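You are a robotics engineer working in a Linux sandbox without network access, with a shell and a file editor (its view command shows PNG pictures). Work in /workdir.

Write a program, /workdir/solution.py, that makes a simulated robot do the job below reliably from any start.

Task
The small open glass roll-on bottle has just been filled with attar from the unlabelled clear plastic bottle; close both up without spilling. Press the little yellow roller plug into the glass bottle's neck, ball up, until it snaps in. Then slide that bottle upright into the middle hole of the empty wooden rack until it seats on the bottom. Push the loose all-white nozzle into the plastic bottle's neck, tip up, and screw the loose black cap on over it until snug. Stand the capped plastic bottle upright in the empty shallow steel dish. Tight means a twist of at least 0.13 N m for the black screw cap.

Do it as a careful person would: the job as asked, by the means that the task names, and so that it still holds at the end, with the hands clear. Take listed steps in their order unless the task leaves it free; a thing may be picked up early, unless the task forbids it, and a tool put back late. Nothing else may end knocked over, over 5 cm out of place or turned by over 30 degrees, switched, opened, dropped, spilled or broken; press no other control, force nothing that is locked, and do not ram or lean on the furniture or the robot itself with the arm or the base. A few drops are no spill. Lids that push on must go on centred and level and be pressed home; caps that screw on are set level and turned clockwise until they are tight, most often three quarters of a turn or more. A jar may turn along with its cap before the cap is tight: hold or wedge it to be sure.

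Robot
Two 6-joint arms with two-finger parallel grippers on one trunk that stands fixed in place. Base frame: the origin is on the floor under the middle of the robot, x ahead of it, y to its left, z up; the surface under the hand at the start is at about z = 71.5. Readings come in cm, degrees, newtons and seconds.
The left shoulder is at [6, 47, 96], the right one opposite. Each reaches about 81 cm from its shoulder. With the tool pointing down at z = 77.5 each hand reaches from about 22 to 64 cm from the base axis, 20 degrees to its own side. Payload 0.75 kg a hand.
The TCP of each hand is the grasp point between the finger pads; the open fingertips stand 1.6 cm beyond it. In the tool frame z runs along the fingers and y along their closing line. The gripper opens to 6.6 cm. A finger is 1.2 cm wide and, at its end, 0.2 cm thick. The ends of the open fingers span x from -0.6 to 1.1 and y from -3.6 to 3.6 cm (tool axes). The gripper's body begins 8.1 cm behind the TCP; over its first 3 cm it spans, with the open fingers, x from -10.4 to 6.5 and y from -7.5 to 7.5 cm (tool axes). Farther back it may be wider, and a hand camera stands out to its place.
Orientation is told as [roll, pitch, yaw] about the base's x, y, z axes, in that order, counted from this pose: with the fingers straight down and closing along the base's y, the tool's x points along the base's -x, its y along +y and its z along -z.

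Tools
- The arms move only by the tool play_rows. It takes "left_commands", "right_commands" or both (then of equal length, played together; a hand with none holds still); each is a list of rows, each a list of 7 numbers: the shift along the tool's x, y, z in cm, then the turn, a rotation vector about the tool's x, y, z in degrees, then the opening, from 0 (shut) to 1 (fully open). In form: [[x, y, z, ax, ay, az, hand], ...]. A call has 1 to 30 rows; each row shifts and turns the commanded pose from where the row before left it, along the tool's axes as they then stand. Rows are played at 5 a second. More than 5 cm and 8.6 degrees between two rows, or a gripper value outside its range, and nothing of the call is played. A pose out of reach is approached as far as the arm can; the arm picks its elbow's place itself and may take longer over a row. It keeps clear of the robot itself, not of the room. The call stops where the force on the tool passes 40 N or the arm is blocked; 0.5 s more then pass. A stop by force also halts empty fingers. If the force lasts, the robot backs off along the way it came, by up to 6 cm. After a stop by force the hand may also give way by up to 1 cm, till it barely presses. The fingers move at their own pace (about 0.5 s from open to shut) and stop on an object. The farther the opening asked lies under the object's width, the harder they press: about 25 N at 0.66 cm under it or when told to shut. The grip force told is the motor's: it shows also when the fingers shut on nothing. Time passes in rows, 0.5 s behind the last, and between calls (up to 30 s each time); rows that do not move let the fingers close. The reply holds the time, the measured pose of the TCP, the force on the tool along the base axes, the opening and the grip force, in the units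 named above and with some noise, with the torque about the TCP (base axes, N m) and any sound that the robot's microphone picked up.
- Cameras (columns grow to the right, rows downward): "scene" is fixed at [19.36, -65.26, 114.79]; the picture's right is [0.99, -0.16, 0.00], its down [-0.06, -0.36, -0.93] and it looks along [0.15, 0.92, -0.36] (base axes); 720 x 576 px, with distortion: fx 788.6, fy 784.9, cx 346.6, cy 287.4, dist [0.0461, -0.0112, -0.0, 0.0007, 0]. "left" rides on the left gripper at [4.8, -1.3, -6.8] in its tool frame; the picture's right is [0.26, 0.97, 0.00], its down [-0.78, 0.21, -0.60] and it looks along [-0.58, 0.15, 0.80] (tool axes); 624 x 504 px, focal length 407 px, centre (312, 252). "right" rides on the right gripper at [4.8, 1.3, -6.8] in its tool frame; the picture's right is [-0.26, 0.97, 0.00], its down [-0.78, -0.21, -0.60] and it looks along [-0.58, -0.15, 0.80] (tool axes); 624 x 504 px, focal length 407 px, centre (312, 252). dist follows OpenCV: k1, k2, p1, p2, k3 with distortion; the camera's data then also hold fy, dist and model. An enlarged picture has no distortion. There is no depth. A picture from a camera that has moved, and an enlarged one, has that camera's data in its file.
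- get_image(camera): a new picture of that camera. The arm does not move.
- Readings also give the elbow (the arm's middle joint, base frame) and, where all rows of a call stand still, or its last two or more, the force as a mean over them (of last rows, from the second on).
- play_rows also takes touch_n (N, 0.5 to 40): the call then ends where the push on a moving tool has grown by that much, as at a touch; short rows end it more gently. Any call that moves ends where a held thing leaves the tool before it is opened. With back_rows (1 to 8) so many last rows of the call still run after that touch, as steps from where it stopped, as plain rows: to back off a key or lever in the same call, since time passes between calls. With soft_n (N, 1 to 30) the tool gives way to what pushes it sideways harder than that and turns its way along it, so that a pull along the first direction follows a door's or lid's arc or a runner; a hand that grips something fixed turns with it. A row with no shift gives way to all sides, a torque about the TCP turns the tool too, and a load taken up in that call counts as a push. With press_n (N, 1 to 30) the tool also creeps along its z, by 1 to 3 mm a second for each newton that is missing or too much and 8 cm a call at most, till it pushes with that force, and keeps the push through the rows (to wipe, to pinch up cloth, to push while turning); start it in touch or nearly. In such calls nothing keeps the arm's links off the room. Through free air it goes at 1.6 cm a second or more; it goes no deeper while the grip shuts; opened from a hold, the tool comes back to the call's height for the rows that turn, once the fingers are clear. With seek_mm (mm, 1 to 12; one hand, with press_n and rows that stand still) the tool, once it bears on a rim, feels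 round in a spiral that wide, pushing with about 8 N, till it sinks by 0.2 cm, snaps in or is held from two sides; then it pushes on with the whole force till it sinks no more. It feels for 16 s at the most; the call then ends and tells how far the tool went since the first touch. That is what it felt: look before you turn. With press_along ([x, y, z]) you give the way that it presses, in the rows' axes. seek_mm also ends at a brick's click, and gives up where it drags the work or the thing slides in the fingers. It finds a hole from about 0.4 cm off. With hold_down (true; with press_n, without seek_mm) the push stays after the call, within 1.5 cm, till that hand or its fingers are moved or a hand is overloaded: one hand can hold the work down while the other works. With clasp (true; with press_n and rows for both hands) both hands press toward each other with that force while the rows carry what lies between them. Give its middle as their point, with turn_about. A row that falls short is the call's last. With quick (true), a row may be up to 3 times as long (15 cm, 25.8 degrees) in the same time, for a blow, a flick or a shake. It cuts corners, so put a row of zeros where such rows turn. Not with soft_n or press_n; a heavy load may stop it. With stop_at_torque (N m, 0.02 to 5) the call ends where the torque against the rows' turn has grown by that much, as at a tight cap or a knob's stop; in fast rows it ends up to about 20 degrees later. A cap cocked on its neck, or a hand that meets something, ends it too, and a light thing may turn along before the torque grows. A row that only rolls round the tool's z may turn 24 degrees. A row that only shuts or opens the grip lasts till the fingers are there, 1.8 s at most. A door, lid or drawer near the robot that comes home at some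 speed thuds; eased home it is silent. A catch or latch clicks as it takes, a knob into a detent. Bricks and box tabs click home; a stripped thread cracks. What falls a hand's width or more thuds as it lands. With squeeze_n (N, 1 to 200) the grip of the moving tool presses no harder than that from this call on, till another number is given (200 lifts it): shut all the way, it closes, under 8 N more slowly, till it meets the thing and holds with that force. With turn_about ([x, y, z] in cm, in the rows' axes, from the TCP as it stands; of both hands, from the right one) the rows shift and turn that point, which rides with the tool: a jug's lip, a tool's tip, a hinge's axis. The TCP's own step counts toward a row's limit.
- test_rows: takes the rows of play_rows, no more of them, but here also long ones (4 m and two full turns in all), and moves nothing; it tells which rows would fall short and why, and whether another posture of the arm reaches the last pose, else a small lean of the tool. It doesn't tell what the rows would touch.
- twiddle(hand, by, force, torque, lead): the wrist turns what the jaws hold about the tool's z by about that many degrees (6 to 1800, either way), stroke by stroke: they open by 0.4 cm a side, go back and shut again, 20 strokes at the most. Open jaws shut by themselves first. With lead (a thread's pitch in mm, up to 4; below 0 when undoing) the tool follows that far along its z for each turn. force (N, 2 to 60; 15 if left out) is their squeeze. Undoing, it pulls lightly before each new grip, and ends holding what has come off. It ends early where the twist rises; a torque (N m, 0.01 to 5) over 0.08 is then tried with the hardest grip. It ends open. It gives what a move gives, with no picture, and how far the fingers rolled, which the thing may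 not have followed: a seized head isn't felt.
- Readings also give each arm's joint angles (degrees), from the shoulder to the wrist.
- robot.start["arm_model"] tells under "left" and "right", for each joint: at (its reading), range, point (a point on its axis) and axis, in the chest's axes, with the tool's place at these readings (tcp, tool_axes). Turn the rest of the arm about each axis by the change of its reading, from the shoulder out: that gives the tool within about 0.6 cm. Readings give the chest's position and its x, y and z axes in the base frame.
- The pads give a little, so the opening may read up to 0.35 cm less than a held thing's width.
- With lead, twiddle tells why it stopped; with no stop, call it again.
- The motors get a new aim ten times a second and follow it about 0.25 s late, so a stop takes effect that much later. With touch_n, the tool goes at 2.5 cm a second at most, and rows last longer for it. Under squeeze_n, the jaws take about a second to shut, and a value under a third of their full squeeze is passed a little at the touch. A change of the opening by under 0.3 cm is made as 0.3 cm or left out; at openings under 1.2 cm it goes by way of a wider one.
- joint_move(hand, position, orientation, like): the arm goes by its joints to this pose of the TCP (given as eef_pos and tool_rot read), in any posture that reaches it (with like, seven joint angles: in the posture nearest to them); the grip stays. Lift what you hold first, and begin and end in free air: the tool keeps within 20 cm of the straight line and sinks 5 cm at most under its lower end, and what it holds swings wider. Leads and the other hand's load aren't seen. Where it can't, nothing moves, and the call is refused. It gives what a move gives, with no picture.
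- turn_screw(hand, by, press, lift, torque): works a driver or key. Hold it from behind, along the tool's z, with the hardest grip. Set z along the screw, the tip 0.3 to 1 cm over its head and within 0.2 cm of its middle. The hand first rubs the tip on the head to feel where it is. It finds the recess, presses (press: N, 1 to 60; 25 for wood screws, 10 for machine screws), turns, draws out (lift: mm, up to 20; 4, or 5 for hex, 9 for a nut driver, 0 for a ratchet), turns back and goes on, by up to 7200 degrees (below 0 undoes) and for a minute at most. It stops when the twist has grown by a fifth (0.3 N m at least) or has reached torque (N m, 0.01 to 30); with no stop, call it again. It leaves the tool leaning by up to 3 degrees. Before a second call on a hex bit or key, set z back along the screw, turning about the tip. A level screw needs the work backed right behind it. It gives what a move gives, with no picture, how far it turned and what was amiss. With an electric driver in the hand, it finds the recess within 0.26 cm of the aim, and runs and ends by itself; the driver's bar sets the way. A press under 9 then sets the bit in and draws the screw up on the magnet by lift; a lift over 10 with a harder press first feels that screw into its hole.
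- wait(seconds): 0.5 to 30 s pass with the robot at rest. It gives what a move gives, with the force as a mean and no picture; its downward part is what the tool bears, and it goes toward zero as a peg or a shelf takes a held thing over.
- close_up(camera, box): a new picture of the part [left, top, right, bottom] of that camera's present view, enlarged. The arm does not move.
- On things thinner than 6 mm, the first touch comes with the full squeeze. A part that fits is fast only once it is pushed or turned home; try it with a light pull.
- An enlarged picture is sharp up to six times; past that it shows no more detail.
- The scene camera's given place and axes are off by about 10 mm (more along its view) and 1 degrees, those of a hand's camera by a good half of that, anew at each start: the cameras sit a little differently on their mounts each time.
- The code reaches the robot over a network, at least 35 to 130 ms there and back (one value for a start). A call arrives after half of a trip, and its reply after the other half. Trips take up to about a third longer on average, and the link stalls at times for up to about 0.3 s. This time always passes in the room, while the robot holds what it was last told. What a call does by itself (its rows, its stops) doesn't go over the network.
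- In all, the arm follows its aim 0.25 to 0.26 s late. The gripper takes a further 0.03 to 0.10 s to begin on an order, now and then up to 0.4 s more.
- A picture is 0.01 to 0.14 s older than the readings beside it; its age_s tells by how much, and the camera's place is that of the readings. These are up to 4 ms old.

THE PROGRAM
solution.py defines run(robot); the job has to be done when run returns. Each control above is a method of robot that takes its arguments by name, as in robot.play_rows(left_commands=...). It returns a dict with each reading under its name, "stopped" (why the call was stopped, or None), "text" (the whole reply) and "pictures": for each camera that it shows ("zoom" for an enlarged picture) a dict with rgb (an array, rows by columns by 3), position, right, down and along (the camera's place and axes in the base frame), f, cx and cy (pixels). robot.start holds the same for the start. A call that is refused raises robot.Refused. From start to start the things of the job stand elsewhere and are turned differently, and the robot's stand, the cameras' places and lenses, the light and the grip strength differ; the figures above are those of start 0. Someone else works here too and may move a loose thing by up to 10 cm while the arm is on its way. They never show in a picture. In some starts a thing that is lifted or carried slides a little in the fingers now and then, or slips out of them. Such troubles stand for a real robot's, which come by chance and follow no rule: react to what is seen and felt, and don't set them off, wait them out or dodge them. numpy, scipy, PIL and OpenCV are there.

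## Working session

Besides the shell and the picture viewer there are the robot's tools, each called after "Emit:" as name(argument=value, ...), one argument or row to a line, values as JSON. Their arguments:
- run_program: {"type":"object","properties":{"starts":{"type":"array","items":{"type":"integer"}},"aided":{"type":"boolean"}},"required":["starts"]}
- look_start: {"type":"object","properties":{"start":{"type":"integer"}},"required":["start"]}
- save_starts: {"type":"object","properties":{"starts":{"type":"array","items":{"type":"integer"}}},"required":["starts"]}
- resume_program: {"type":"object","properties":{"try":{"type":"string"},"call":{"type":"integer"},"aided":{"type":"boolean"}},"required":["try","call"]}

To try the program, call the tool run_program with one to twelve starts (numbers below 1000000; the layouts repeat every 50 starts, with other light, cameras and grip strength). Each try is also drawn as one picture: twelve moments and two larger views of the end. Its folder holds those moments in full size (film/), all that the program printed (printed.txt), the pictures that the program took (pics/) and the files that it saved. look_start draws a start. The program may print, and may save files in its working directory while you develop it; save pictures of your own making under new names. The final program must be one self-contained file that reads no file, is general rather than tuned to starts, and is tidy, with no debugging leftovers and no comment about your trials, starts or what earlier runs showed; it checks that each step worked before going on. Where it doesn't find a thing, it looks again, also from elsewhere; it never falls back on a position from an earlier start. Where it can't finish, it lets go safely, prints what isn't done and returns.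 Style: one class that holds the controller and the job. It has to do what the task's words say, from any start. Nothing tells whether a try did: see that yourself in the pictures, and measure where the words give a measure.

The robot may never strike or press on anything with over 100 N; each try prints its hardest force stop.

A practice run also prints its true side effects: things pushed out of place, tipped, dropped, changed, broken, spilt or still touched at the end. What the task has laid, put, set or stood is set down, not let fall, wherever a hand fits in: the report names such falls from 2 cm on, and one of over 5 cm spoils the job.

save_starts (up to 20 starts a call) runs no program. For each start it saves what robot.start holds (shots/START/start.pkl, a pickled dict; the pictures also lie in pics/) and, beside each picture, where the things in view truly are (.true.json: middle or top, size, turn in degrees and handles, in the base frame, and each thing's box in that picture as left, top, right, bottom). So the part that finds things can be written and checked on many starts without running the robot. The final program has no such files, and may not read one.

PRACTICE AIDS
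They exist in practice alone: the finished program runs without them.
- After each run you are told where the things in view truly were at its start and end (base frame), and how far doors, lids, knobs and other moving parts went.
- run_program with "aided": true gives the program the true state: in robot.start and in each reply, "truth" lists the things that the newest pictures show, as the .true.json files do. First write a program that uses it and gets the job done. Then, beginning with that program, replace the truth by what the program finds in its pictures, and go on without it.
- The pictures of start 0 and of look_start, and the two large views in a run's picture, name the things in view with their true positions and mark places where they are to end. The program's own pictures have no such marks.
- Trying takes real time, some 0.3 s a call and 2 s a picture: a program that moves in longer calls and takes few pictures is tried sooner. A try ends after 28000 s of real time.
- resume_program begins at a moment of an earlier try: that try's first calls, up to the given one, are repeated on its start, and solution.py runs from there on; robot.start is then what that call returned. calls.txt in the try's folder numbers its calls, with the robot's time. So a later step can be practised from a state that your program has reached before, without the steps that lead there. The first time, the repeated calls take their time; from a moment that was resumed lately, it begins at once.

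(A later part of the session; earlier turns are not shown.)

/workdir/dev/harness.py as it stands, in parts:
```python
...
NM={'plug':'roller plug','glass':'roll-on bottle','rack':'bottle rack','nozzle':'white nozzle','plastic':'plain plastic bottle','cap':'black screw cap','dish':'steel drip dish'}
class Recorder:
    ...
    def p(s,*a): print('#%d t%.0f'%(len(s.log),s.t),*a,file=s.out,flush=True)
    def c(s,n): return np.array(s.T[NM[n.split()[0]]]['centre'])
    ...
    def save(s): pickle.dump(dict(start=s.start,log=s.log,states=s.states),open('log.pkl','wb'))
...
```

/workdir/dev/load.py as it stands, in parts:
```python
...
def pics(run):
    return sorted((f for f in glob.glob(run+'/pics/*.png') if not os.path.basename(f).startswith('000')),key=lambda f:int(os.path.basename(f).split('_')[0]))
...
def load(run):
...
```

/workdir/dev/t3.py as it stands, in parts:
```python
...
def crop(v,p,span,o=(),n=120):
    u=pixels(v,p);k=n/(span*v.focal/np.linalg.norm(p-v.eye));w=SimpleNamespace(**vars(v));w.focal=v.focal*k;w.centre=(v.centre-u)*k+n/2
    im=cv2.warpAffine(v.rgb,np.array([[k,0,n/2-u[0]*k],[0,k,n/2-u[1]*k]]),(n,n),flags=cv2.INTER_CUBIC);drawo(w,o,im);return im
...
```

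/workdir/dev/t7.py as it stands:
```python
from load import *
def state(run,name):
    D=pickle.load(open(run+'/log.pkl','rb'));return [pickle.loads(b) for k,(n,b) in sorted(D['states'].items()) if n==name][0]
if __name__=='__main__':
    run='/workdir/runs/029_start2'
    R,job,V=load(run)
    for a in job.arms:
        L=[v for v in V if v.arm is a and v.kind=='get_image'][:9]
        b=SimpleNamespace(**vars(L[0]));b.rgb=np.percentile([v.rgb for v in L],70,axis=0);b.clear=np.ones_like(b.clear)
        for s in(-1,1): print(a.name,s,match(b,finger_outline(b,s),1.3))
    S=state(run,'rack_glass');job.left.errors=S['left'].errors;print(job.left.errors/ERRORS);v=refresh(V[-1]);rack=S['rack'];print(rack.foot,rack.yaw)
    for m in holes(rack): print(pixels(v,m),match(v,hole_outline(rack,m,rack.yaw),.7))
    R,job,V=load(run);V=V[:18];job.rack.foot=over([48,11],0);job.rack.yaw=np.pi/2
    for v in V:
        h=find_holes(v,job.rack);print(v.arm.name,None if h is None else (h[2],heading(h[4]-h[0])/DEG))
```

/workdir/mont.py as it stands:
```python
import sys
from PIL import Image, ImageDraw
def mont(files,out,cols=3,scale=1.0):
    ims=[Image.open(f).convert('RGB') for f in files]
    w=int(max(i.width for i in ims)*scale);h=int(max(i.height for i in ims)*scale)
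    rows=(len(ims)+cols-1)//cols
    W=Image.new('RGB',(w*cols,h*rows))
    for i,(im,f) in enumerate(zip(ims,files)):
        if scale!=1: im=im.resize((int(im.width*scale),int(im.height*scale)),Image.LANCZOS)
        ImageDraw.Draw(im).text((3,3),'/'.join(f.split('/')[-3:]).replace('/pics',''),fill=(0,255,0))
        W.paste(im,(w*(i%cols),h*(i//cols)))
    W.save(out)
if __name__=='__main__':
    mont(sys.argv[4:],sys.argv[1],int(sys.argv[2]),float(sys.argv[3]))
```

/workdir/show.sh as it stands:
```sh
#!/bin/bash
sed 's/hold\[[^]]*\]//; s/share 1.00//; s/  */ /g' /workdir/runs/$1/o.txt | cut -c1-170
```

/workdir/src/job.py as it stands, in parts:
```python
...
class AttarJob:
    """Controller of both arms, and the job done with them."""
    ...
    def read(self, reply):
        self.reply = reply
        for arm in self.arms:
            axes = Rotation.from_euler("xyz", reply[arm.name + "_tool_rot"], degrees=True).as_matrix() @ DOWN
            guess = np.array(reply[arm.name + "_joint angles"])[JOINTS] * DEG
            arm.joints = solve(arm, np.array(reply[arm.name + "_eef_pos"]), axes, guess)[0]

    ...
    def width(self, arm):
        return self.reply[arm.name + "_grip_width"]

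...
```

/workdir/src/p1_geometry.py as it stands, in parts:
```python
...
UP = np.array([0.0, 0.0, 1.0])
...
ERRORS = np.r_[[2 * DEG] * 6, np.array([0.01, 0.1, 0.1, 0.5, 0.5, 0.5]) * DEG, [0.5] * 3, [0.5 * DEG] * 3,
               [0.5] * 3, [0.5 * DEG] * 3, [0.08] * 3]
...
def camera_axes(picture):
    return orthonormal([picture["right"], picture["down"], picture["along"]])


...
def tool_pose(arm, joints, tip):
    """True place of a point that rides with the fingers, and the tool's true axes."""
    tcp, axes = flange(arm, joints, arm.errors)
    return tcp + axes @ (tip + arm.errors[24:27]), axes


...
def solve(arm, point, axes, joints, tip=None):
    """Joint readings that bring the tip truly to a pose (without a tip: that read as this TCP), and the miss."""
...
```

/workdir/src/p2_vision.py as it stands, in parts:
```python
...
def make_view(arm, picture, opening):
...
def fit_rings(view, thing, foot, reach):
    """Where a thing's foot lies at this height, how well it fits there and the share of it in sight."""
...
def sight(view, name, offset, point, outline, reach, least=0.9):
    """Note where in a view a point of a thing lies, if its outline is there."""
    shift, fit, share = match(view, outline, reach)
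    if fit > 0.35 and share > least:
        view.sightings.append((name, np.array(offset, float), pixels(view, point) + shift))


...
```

```bash
cd /workdir && sed 's/hold\[[^]]*\]//; s/share 1.00//; s/  */ /g' runs/$(ls runs | tail -1)/o.txt | cut -c1-260; ls runs/$(ls runs | tail -1)/pics | tail -20
```

```text
#272 t0 pick right plastic bottle yaw25/lean0 [-0.02 0. 1.68]
#278 t379 measure plastic bottle [27.82 -2.68 71.5 ] moved [-0.14 -0.02 0. ] fit 0.74 plas[28.3, -2.4, 76.1]/0
#281 t381 measure plastic bottle [27.82 -2.63 71.5 ] moved [0. 0.05 0. ] fit 0.79 plas[28.3, -2.4, 76.1]/0
#282 t382 /settle True [27.55 -2.72 81.49] w4.41 F[2.6, 4.8, 6.1] Mz0.04
#287 t387 /settle True [27.48 -2.76 80.56] w4.41 F[-1.9, -1.3, 1.3] Mz0.01
#289 t388 measure plastic bottle [27.81 -2.65 71.5 ] moved [-0.01 -0.02 0. ] fit 0.81 plas[28.3, -2.4, 76.1]/0
#291 t391 /take [27.87 -2.77 71.5 ] plas[28.3, -2.5, 76.1]/0 w2.49 F[1.3, 3.3, 3.7] Mz-0.02
#291 t391 picked cap [28.3, -2.4, 80.9] {'name': 'black screw cap', 'centre': [28.3, -2.4, 80.9], 'size': [2.6, 2.6, 2.6], 'yaw': -57.0, 'tilt': 0, 'foot_top_z': [79.6, 82.2]} bottle [28.3, -2.5, 76.1] None 0 yaw 25.3 M [-0.21, 0.32, -0.02] [-0.01, 0.01, 0.0] 
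#291 t391 steady plastic bottle
#296 t403 /settle True [27.78 -3.38 76.9 ] w6.61 F[-5.1, 8.5, 8.2] Mz-0.22
#298 t407 steady cap [28.3, -2.5, 80.9] {'name': 'black screw cap', 'centre': [28.3, -2.5, 80.9], 'size': [2.6, 2.6, 2.6], 'yaw': -57.0, 'tilt': 0, 'foot_top_z': [79.5, 82.2]} bottle [28.3, -2.5, 76.1] None 0 yaw 25.0 M [-0.01, 0.12, 0.03] [0.39, 0.0, 0.11] wL
#298 t407 [ 50.88 52.37 107.2 -50.08 -62.28 16.16]
#302 t416 play roll [27.51 -2.07 71.51] plas[27.9, -1.8, 76.1]/2 w2.41 F[0.9, 7.1, 4.7] Mz0.31
#302 t416 None
#302 t416 T0.10 cap [27.9, -1.9, 80.9] {'name': 'black screw cap', 'centre': [27.9, -1.9, 80.9], 'size': [2.6, 2.6, 2.6], 'yaw': -101.0, 'tilt': 1, 'foot_top_z': [79.6, 82.2]} bottle [27.9, -1.8, 76.1] None 2 yaw -30.2 M [0.03, 0.34, 0.31] [-0.25, -0.01, -0.53
#303 t417 play regrip [27.57 -1.96 71.53] plas[27.9, -1.7, 76.1]/1 w2.41 F[6.2, 17.6, 2.8] Mz-0.06
#305 t421 play roll [27.08 -2.4 80.5 ] w4.41 F[-2.4, -4.4, -0.5] Mz0.03
#307 t422 measure plastic bottle [27.84 -1.65 71.5 ] moved [0.33 0.42 0. ] fit 0.65 plas[28.3, -1.4, 76.1]/0
#310 t425 /settle True [27.59 -1.84 80.36] w4.41 F[0.8, 2.6, -7.4] Mz-0.03
#312 t427 /take [27.83 -1.64 71.5 ] plas[28.3, -1.4, 76.1]/0 w2.52 F[0.5, -0.8, -2.6] Mz-0.01
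#312 t427 regripped cap [28.4, -1.4, 80.9] {'name': 'black screw cap', 'centre': [28.4, -1.4, 80.9], 'size': [2.6, 2.6, 2.6], 'yaw': -98.0, 'tilt': 0, 'foot_top_z': [79.6, 82.2]} bottle [28.3, -1.4, 76.1] None 0 yaw 24.8 M [0.28, -0.11, -0.01] [0.47, -0.03, 0.
#313 t429 TEXT stopped in row 7 (right hand): the torque grew by the amount asked; the commanded pose is now the measured one 
#313 t429 play roll [27.98 -1.58 71.5 ] plas[28.5, -1.3, 76.1]/1 w2.52 F[4.0, 8.6, 1.9] Mz0.01
#313 t429 stopped in row 7 (right hand): the torque grew by the amount asked; the commanded pose is now the measured one
#313 t429 T0.20 cap [28.5, -1.3, 80.9] {'name': 'black screw cap', 'centre': [28.5, -1.3, 80.9], 'size': [2.6, 2.6, 2.6], 'yaw': -102.0, 'tilt': 1, 'foot_top_z': [79.6, 82.2]} bottle [28.5, -1.3, 76.1] None 1 yaw 19.6 M [-0.26, 0.27, 0.01] [-0.32, 0.14, -0.13]
#314 t430 play regrip [28.03 -1.57 71.51] plas[28.5, -1.3, 76.1]/1 w2.52 F[5.2, 11.2, -0.3] Mz0.00
#316 t432 play roll [27.81 -1.69 80.59] w4.41 F[1.6, 3.8, -6.3] Mz-0.06
#318 t434 measure plastic bottle [28.14 -1.56 71.5 ] moved [0.16 0.02 0. ] fit 0.67 plas[28.5, -1.3, 76.1]/0
#318 t434 /settle True [27.83 -1.62 80.61] w4.41 F[3.5, 6.9, -4.0] Mz-0.03
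#320 t436 /take [28.12 -1.51 71.5 ] plas[28.5, -1.3, 76.1]/0 w2.52 F[-1.4, -5.2, -1.3] Mz0.04
#320 t436 regripped cap [28.5, -1.2, 80.9] {'name': 'black screw cap', 'centre': [28.5, -1.2, 80.9], 'size': [2.6, 2.6, 2.6], 'yaw': -102.0, 'tilt': 0, 'foot_top_z': [79.6, 82.2]} bottle [28.5, -1.3, 76.1] None 0 yaw 24.8 M [0.48, -0.12, 0.04] [0.3, -0.12, -0.
#321 t438 TEXT stopped in row 7 (right hand): the torque grew by the amount asked; the commanded pose is now the measured one 
#321 t438 play roll [28.16 -1.4 71.57] plas[28.5, -1.2, 76.2]/0 w2.52 F[3.6, 6.9, 2.2] Mz-0.03
#321 t438 stopped in row 7 (right hand): the torque grew by the amount asked; the commanded pose is now the measured one
#321 t438 T0.30 cap [28.5, -1.2, 81.0] {'name': 'black screw cap', 'centre': [28.5, -1.2, 81.0], 'size': [2.6, 2.6, 2.6], 'yaw': -107.0, 'tilt': 0, 'foot_top_z': [79.7, 82.3]} bottle [28.5, -1.2, 76.2] None 0 yaw 19.3 M [-0.36, 0.17, -0.03] [-0.31, 0.12, -0.01
#322 t439 play regrip [28.14 -1.4 71.59] plas[28.5, -1.2, 76.2]/0 w2.52 F[0.1, -0.7, -8.8] Mz-0.05
#324 t441 play roll [27.91 -1.53 80.8 ] w4.41 F[2.8, 6.1, -6.0] Mz-0.07
#326 t442 measure plastic bottle [28.16 -1.43 71.5 ] moved [-0. -0.03 0. ] fit 0.58 plas[28.5, -1.2, 76.2]/0
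#331 t447 /settle True [27.83 -1.64 80.44] w4.41 F[-6.6, -12.6, 2.0] Mz0.00
#333 t449 /take [28.19 -1.51 71.5 ] plas[28.5, -1.2, 76.2]/1 w2.49 F[-7.1, -15.0, 1.8] Mz-0.05
#333 t449 regripped cap [28.5, -1.2, 81.0] {'name': 'black screw cap', 'centre': [28.5, -1.2, 81.0], 'size': [2.6, 2.6, 2.6], 'yaw': -106.0, 'tilt': 1, 'foot_top_z': [79.6, 82.3]} bottle [28.5, -1.2, 76.2] None 1 yaw 25.2 M [0.51, -0.11, -0.05] [-0.17, 0.03, 0
#334 t452 TEXT stopped in row 14 (right hand): the arm was blocked (hand on the other arm); the commanded pose is now the measured one 
#334 t452 play roll [28.37 -1.58 71.55] plas[28.7, -1.2, 76.2]/1 w2.49 F[1.3, 2.5, 0.3] Mz-0.18
#334 t452 stopped in row 14 (right hand): the arm was blocked (hand on the other arm); the commanded pose is now the measured one
#334 t452 T0.40 cap [28.5, -1.2, 81.0] {'name': 'black screw cap', 'centre': [28.5, -1.2, 81.0], 'size': [2.6, 2.6, 2.6], 'yaw': -118.0, 'tilt': 2, 'foot_top_z': [79.6, 82.3]} bottle [28.7, -1.2, 76.2] None 1 yaw 13.3 M [-0.34, 0.13, -0.18] [-0.06, 0.09, -0.01
#335 t454 play regrip [28.4 -1.59 71.57] plas[28.7, -1.2, 76.2]/1 w2.49 F[4.4, 9.5, -6.9] Mz-0.06
#337 t456 play roll [27.88 -1.58 80.61] w4.38 F[-3.9, -6.6, -6.9] Mz0.01
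#339 t457 measure plastic bottle [28.72 -1.53 71.5 ] moved [0.35 0.05 0. ] fit 0.51 plas[28.6, -1.1, 76.3]/4
#346 t464 /settle True [28.48 -1.65 80.7 ] w4.38 F[-7.0, -13.7, 1.2] Mz-0.06
#348 t466 /take [28.73 -1.54 71.5 ] plas[28.6, -1.1, 76.2]/5 w2.46 F[-9.0, -17.1, 1.8] Mz0.00
#348 t466 regripped cap [29.0, -1.2, 81.0] {'name': 'black screw cap', 'centre': [29.0, -1.2, 81.0], 'size': [2.6, 2.6, 2.6], 'yaw': -120.0, 'tilt': 5, 'foot_top_z': [79.6, 82.4]} bottle [28.6, -1.1, 76.2] None 5 yaw 25.5 M [0.52, -0.11, 0.0] [-0.07, 0.03, -0.
#352 t476 off cap [29.1, -1.2, 81.0] {'name': 'black screw cap', 'centre': [29.1, -1.2, 81.0], 'size': [2.6, 2.6, 2.6], 'yaw': -120.0, 'tilt': 5, 'foot_top_z': [79.6, 82.4]} bottle [28.7, -1.1, 76.2] None 5 yaw 25.5 M [-0.4, 0.08, -0.04] [0.04, -0.41, -0.03] w
#353 t478 play release [28.82 -1.48 71.51] plas[28.7, -1.1, 76.2]/5 w2.44 F[-0.2, 1.7, -0.3] Mz0.00
#355 t480 /release [28.57 -1.7 83.56] w4.44 F[-2.3, -3.4, -10.8] Mz0.05
#355 t480 dish_plastic
#355 t480 pick right plastic bottle yaw63/lean0
#361 t486 measure plastic bottle [28. -1.24 71.5 ] moved [-0.72 0.29 0. ] fit 0.76 plas[28.4, -1.0, 76.1]/0
#364 t488 measure plastic bottle [27.97 -1.23 71.5 ] moved [-0.03 0.01 0. ] fit 0.79 plas[28.4, -1.0, 76.1]/0
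#365 t489 /settle True [28.01 -1.17 81.49] w4.44 F[2.2, 4.8, 5.2] Mz0.04
#373 t496 /settle True [27.95 -1.24 80.52] w4.44 F[-1.2, -0.8, -4.4] Mz0.02
#375 t498 measure plastic bottle [28. -1.25 71.5 ] moved [ 0.04 -0.02 0. ] fit 0.81 plas[28.4, -1.0, 76.1]/0
#377 t500 /take [27.9 -1.19 71.5 ] plas[28.4, -0.9, 76.1]/0 w2.44 F[1.3, 1.7, -0.1] Mz-0.06
#377 t500 haul right [43.58 -6.58 71.5 ] yaw-73/lean0 3.70
#382 t511 measure dish [43.66 -6.49 71.5 ] moved [0.08 0.09 0. ] fit 0.30 share 0.62 dish[44.1, -6.0, 72.4]/0
#383 t512 set_down right [43.66 -6.49 72.2 ] yaw-73/lean0
#385 t514 play set_down [43.64 -6.32 72.34] plas[44.1, -5.8, 76.5]/0 w2.44 F[-7.2, -8.3, 6.2] Mz-0.01
#386 t515 play release [43.65 -6.35 72.36] plas[44.1, -5.8, 76.5]/0 w2.44 F[-11.0, -13.0, -1.8] Mz0.03
#388 t518 /release [43.51 -6.63 83.73] w4.44 F[-2.7, -2.7, -10.1] Mz0.00
344_left.json
344_left.png
345_right.json
345_right.png
351_zoom.json
351_zoom.png
363_zoom.json
363_zoom.png
371_zoom.json
371_zoom.png
385_zoom.json
385_zoom.png
408_zoom.json
408_zoom.png
411_zoom.json
411_zoom.png
422_zoom.json
422_zoom.png
430_zoom.json
430_zoom.png
```

```bash
cd /workdir && python3 mont.py m1.png 3 0.75 runs/035_start2/pics/*_scene.png runs/035_start2/pics/344_left.png runs/035_start2/pics/345_right.png; python3 - <<'E'
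import pickle
D=pickle.load(open('/workdir/runs/035_start2/log.pkl','rb'))
for i,(n,kw,r) in enumerate(D['log']):
    if 290<=i+1<=350 and r and 'time' in r:
        T={t['name']:t for t in r.get('truth',[])};c=T.get('black screw cap');b=T.get('plain plastic bottle')
        if n=='wait' or 'stop_at_torque' in kw: print(i+1,n,kw.get('stop_at_torque',''),c and c['yaw'],b and b['yaw'],'rel',c and b and (c['yaw']-b['yaw'])%360,'R',r['right_tool_rot'],r['right_moment'],'L',r['left_eef_pos'],r['left_tool_rot'],r['left_grip_width'],r['left_gripper_force'],r['left_moment'])
E
```

```text
291 wait  -57.0 134.0 rel 169.0 R [0.9, -3.4, 28.1] [-0.21, 0.32, -0.02] L [28.08, 42.35, 98.35] [1.2, -1.3, -0.5] 2.52 0.0 [-0.01, 0.01, 0.0]
298 wait  -57.0 134.0 rel 169.0 R [1.0, -3.5, 27.8] [-0.01, 0.12, 0.03] L [28.13, -1.7, 76.76] [-0.8, -76.3, -94.4] 4.38 10.0 [0.39, 0.0, 0.11]
302 play_rows 0.1 -101.0 101.0 rel 158.0 R [4.2, -0.8, -27.4] [0.03, 0.34, 0.31] L [27.61, -2.04, 76.76] [1.0, -76.4, -97.0] 4.32 10.0 [-0.25, -0.01, -0.53]
306 wait  -98.0 103.0 rel 159.0 R [1.7, -3.8, 27.5] [0.16, -0.1, -0.02] L [28.0, -1.85, 76.73] [-1.1, -76.4, -94.5] 4.15 9.7 [0.42, -0.07, -0.02]
312 wait  -98.0 103.0 rel 159.0 R [1.7, -3.7, 27.5] [0.28, -0.11, -0.01] L [28.07, -1.84, 76.77] [-1.4, -76.6, -94.0] 4.15 9.7 [0.47, -0.03, 0.02]
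313 play_rows 0.2 -102.0 99.0 rel 159.0 R [1.8, -4.0, 22.4] [-0.26, 0.27, 0.01] L [28.23, -1.71, 76.69] [-6.7, -76.4, -88.4] 4.18 11.9 [-0.32, 0.14, -0.13]
317 wait  -102.0 99.0 rel 159.0 R [1.5, -4.4, 27.6] [-0.31, 0.19, -0.03] L [28.26, -1.71, 76.69] [-6.1, -76.5, -89.0] 4.15 10.6 [-0.2, 0.04, 0.02]
320 wait  -102.0 99.0 rel 159.0 R [1.4, -4.5, 27.6] [0.48, -0.12, 0.04] L [28.26, -1.73, 76.72] [-5.7, -76.5, -89.4] 4.15 10.6 [0.3, -0.12, -0.04]
321 play_rows 0.3 -107.0 94.0 rel 159.0 R [1.8, -4.5, 22.1] [-0.36, 0.17, -0.03] L [28.2, -1.75, 76.73] [-5.1, -76.5, -90.1] 4.12 9.7 [-0.31, 0.12, -0.01]
325 wait  -106.0 95.0 rel 159.0 R [1.6, -4.8, 28.0] [0.45, -0.09, -0.03] L [28.2, -1.77, 76.74] [-4.6, -76.5, -90.7] 4.12 10.3 [-0.18, 0.09, 0.02]
333 wait  -106.0 95.0 rel 159.0 R [1.1, -3.4, 28.0] [0.51, -0.11, -0.05] L [28.19, -1.78, 76.72] [-4.5, -76.5, -90.8] 4.12 10.1 [-0.17, 0.03, 0.02]
334 play_rows 0.4 -118.0 83.0 rel 159.0 R [0.8, -4.0, 16.1] [-0.34, 0.13, -0.18] L [28.45, -1.4, 76.45] [-24.6, -74.8, -70.1] 4.47 12.6 [-0.06, 0.09, -0.01]
338 wait  -120.0 81.0 rel 159.0 R [0.1, -4.2, 28.1] [0.34, -0.21, -0.03] L [28.48, -1.41, 76.45] [-23.7, -75.0, -71.0] 4.23 11.9 [-0.15, 0.06, -0.04]
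348 wait  -120.0 81.0 rel 159.0 R [1.0, -3.5, 28.2] [0.52, -0.11, 0.0] L [28.5, -1.42, 76.45] [-23.5, -75.0, -71.1] 4.21 11.4 [-0.07, 0.03, -0.08]
```

View /workdir/m1.png

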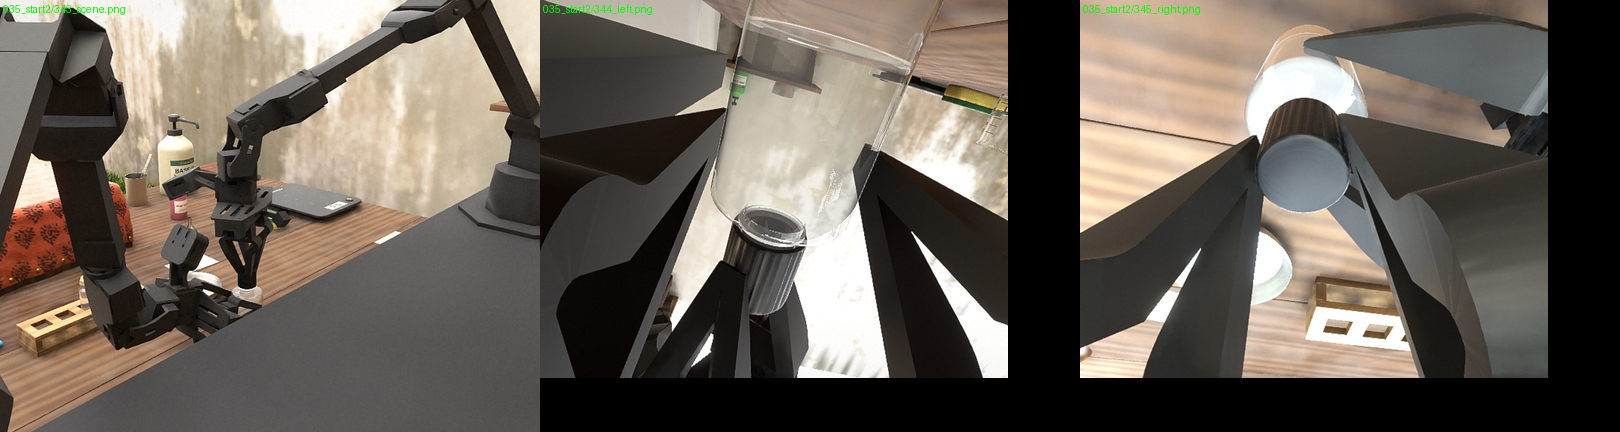

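```bash
cd /workdir/dev && cat > t11.py <<'E'
from t7 import *
def follow(run,name,thing,a0,a1,hold):
    D=pickle.load(open('/workdir/runs/'+run+'/log.pkl','rb'));job=AttarJob(SimpleNamespace(start=D['start']));arm=getattr(job,name)
    arm.errors=pickle.loads(sorted(D['states'].items())[-1][1][1])[name].errors;print(arm.errors/ERRORS)
    for i,(n,kw,r) in enumerate(D['log']):
        if a0<=i+1<=a1 and r and 'time' in r:
            job.read(r);t={t['name']:t for t in r.get('truth',[])}.get(NM[thing]);p,A=tool_pose(arm,arm.joints,hold)
            print(i+1,n[:4],p,t and (t['centre'],t['foot_top_z'],t['tilt']),r[name+'_grip_width'],r[name+'_wrist_force'])
    print([t for t in r['truth'] if 'dish' in t['name']])
if __name__=='__main__': follow(sys.argv[1],sys.argv[2],sys.argv[3],int(sys.argv[4]),int(sys.argv[5]),np.array(eval(sys.argv[6])))
E
grep "/take" ../runs/035_start2/o.txt | tail -1; python3 t11.py 035_start2 right plastic 376 388 "[0,0,10.72]"; cd ..; python3 - <<'E'
from PIL import Image
import glob
a=Image.open('/workdir/runs/035_start2/pics/343_scene.png').crop((100,130,420,470)).resize((800,850),Image.LANCZOS).point(lambda v:min(255,int(255*(v/255)**.6)))
b=Image.open(sorted(glob.glob('/workdir/runs/035_start2/v*.jpg'))[-1]);c=Image.new('RGB',(1424,850));c.paste(a,(0,0));c.paste(b,(800,0));c.save('/workdir/m1.png')
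E
```

```text
#377 t500   /take  [27.9  -1.19 71.5 ] hold[ 0.42  0.   10.79] plas[28.4, -0.9, 76.1]/0 w2.44 F[1.3, 1.7, -0.1] Mz-0.06
[-0.66  0.15 -0.33  0.75  1.89  0.35  0.   -0.28  0.87 -0.74 -0.04 -0.01  0.13 -0.4  -0.16 -0.05 -0.04 -0.17 -0.81  0.45  0.37  0.42  0.9   0.04  1.25  0.16 -0.04]
376 play [28.07 -0.83 71.54] ([28.4, -0.9, 76.1], [71.5, 80.7], 0) 2.44 [0.4, 0.6, 0.0]
377 wait [28.08 -0.82 71.57] ([28.4, -0.9, 76.1], [71.5, 80.7], 0) 2.44 [1.3, 1.7, -0.1]
378 play [27.91 -0.95 82.78] ([28.2, -1.0, 86.9], [82.2, 91.5], 1) 2.44 [-0.6, -3.5, -10.1]
379 play [43.73 -6.99 83.25] ([44.1, -6.0, 87.3], [82.7, 91.9], 1) 2.44 [-21.9, -24.6, -7.5]
380 play [43.78 -6.97 75.64] ([44.1, -6.0, 79.7], [75.1, 84.3], 1) 2.44 [4.8, 6.0, 6.1]
381 wait [43.77 -6.99 75.58] ([44.1, -6.1, 79.6], [75.0, 84.2], 0) 2.44 [3.6, 5.9, 5.9]
383 play [43.92 -6.89 73.85] ([44.2, -5.9, 77.9], [73.3, 82.5], 0) 2.44 [1.7, 1.7, 5.3]
384 play [43.76 -6.7  72.5 ] ([44.1, -5.8, 76.6], [71.9, 81.2], 1) 2.44 [5.5, 6.3, 4.6]
385 play [43.76 -6.72 72.41] ([44.1, -5.8, 76.5], [71.9, 81.1], 0) 2.44 [-7.2, -8.3, 6.2]
386 play [43.77 -6.76 72.43] ([44.1, -5.8, 76.5], [71.9, 81.1], 0) 2.44 [-11.0, -13.0, -1.8]
387 play [43.78 -6.66 72.34] ([44.1, -5.8, 76.5], [71.9, 81.0], 0) 4.44 [12.9, 14.3, 1.1]
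388 play [43.6  -6.99 74.69] ([44.1, -5.8, 76.5], [71.9, 81.0], 0) 4.44 [-2.7, -2.7, -10.1]
[{'name': 'steel drip dish', 'centre': [44.1, -6.0, 72.4], 'size': [10.0, 10.0, 1.7], 'yaw': 89.0, 'tilt': 0, 'foot_top_z': [71.5, 73.2]}]
```

View /workdir/m1.png

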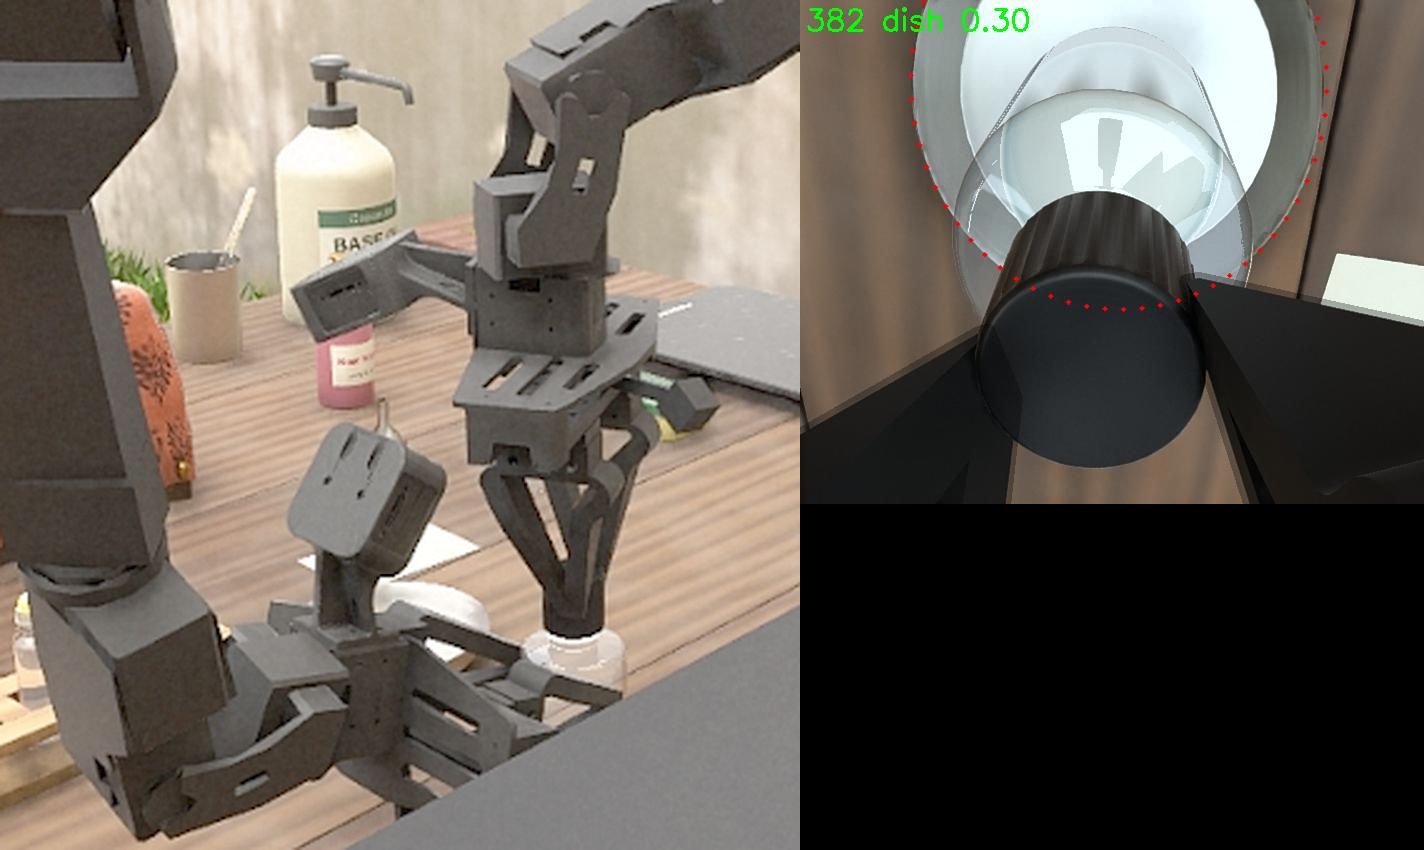

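```bash
cd /workdir/dev && cat > t12.py <<'E'
from t7 import *
def views(run):
    D=pickle.load(open(run+'/log.pkl','rb'));S=pickle.loads(sorted(D['states'].items())[-1][1][1]);job=AttarJob(SimpleNamespace(start=D['start']))
    for a in job.arms: a.errors=S[a.name].errors
    F=pics(run);L=[(i,n,kw,r) for i,(n,kw,r) in enumerate(D['log']) if r and r['pictures']];V={}
    for (i,n,kw,r),f in zip(L[::-1],F[::-1]):
        if kw['camera']=='scene': continue
        last=[x[2] for x in D['log'][:i] if x[2] and 'time' in x[2]][-1]
        job.read(last);arm=getattr(job,kw['camera']);p=dict(list(r['pictures'].values())[0]);p['rgb']=np.array(Image.open(f))
        axes=camera_axes(p)@arm.sight.T;arm.joints=solve(arm,p['position']-axes@arm.eye,axes,arm.joints)[0]
        v=V[i+1]=make_view(arm,p,job.width(arm));v.file=f;v.T={t['name']:t for t in r.get('truth',[])}
    return job,S,V
if __name__=='__main__':
    job,S,V=views('/workdir/runs/035_start2');b=S['plastic']
    for k in (375,382):
        v=V[k];tcp,A=tool_pose(v.arm,v.joints,np.zeros(3));f0=tcp+A@[.42,0,10.79]
        for dz in np.arange(-.9,.5,.15):
            f,q,sh=fit_rings(v,b,f0+UP*dz,.6);print(k,'%.2f'%dz,A.T@(f-tcp),'%.2f %.2f'%(q,sh))
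E
python3 t12.py
```

```text
375 -0.90 [-0.13 -0.6  11.69] 0.29 1.00
375 -0.75 [-0.04 -0.53 11.54] 0.31 1.00
375 -0.60 [ 0.02 -0.46 11.39] 0.35 1.00
375 -0.45 [ 0.11 -0.39 11.24] 0.38 1.00
375 -0.30 [ 0.22 -0.34 11.09] 0.41 1.00
375 -0.15 [ 0.31 -0.27 10.94] 0.62 1.00
375 0.00 [ 0.43 -0.19 10.79] 0.80 1.00
375 0.15 [ 0.5  -0.16 10.64] 0.79 1.00
375 0.30 [ 0.63 -0.08 10.49] 0.56 1.00
375 0.45 [ 0.77 -0.11 10.34] 0.40 1.00
382 -0.90 [ 0.06 -0.1  11.69] 0.48 0.77
382 -0.75 [ 0.29  0.02 11.54] 0.58 0.73
382 -0.60 [ 0.36  0.   11.39] 0.77 0.72
382 -0.45 [ 0.4  -0.01 11.24] 0.84 0.70
382 -0.30 [ 0.47  0.   11.09] 0.82 0.70
382 -0.15 [ 0.49  0.02 10.94] 0.69 0.70
382 0.00 [ 0.69  0.02 10.79] 0.53 0.70
382 0.15 [ 0.56  0.04 10.64] 0.43 0.68
382 0.30 [ 0.6   0.06 10.49] 0.41 0.68
382 0.45 [ 0.63  0.07 10.34] 0.39 0.68
```

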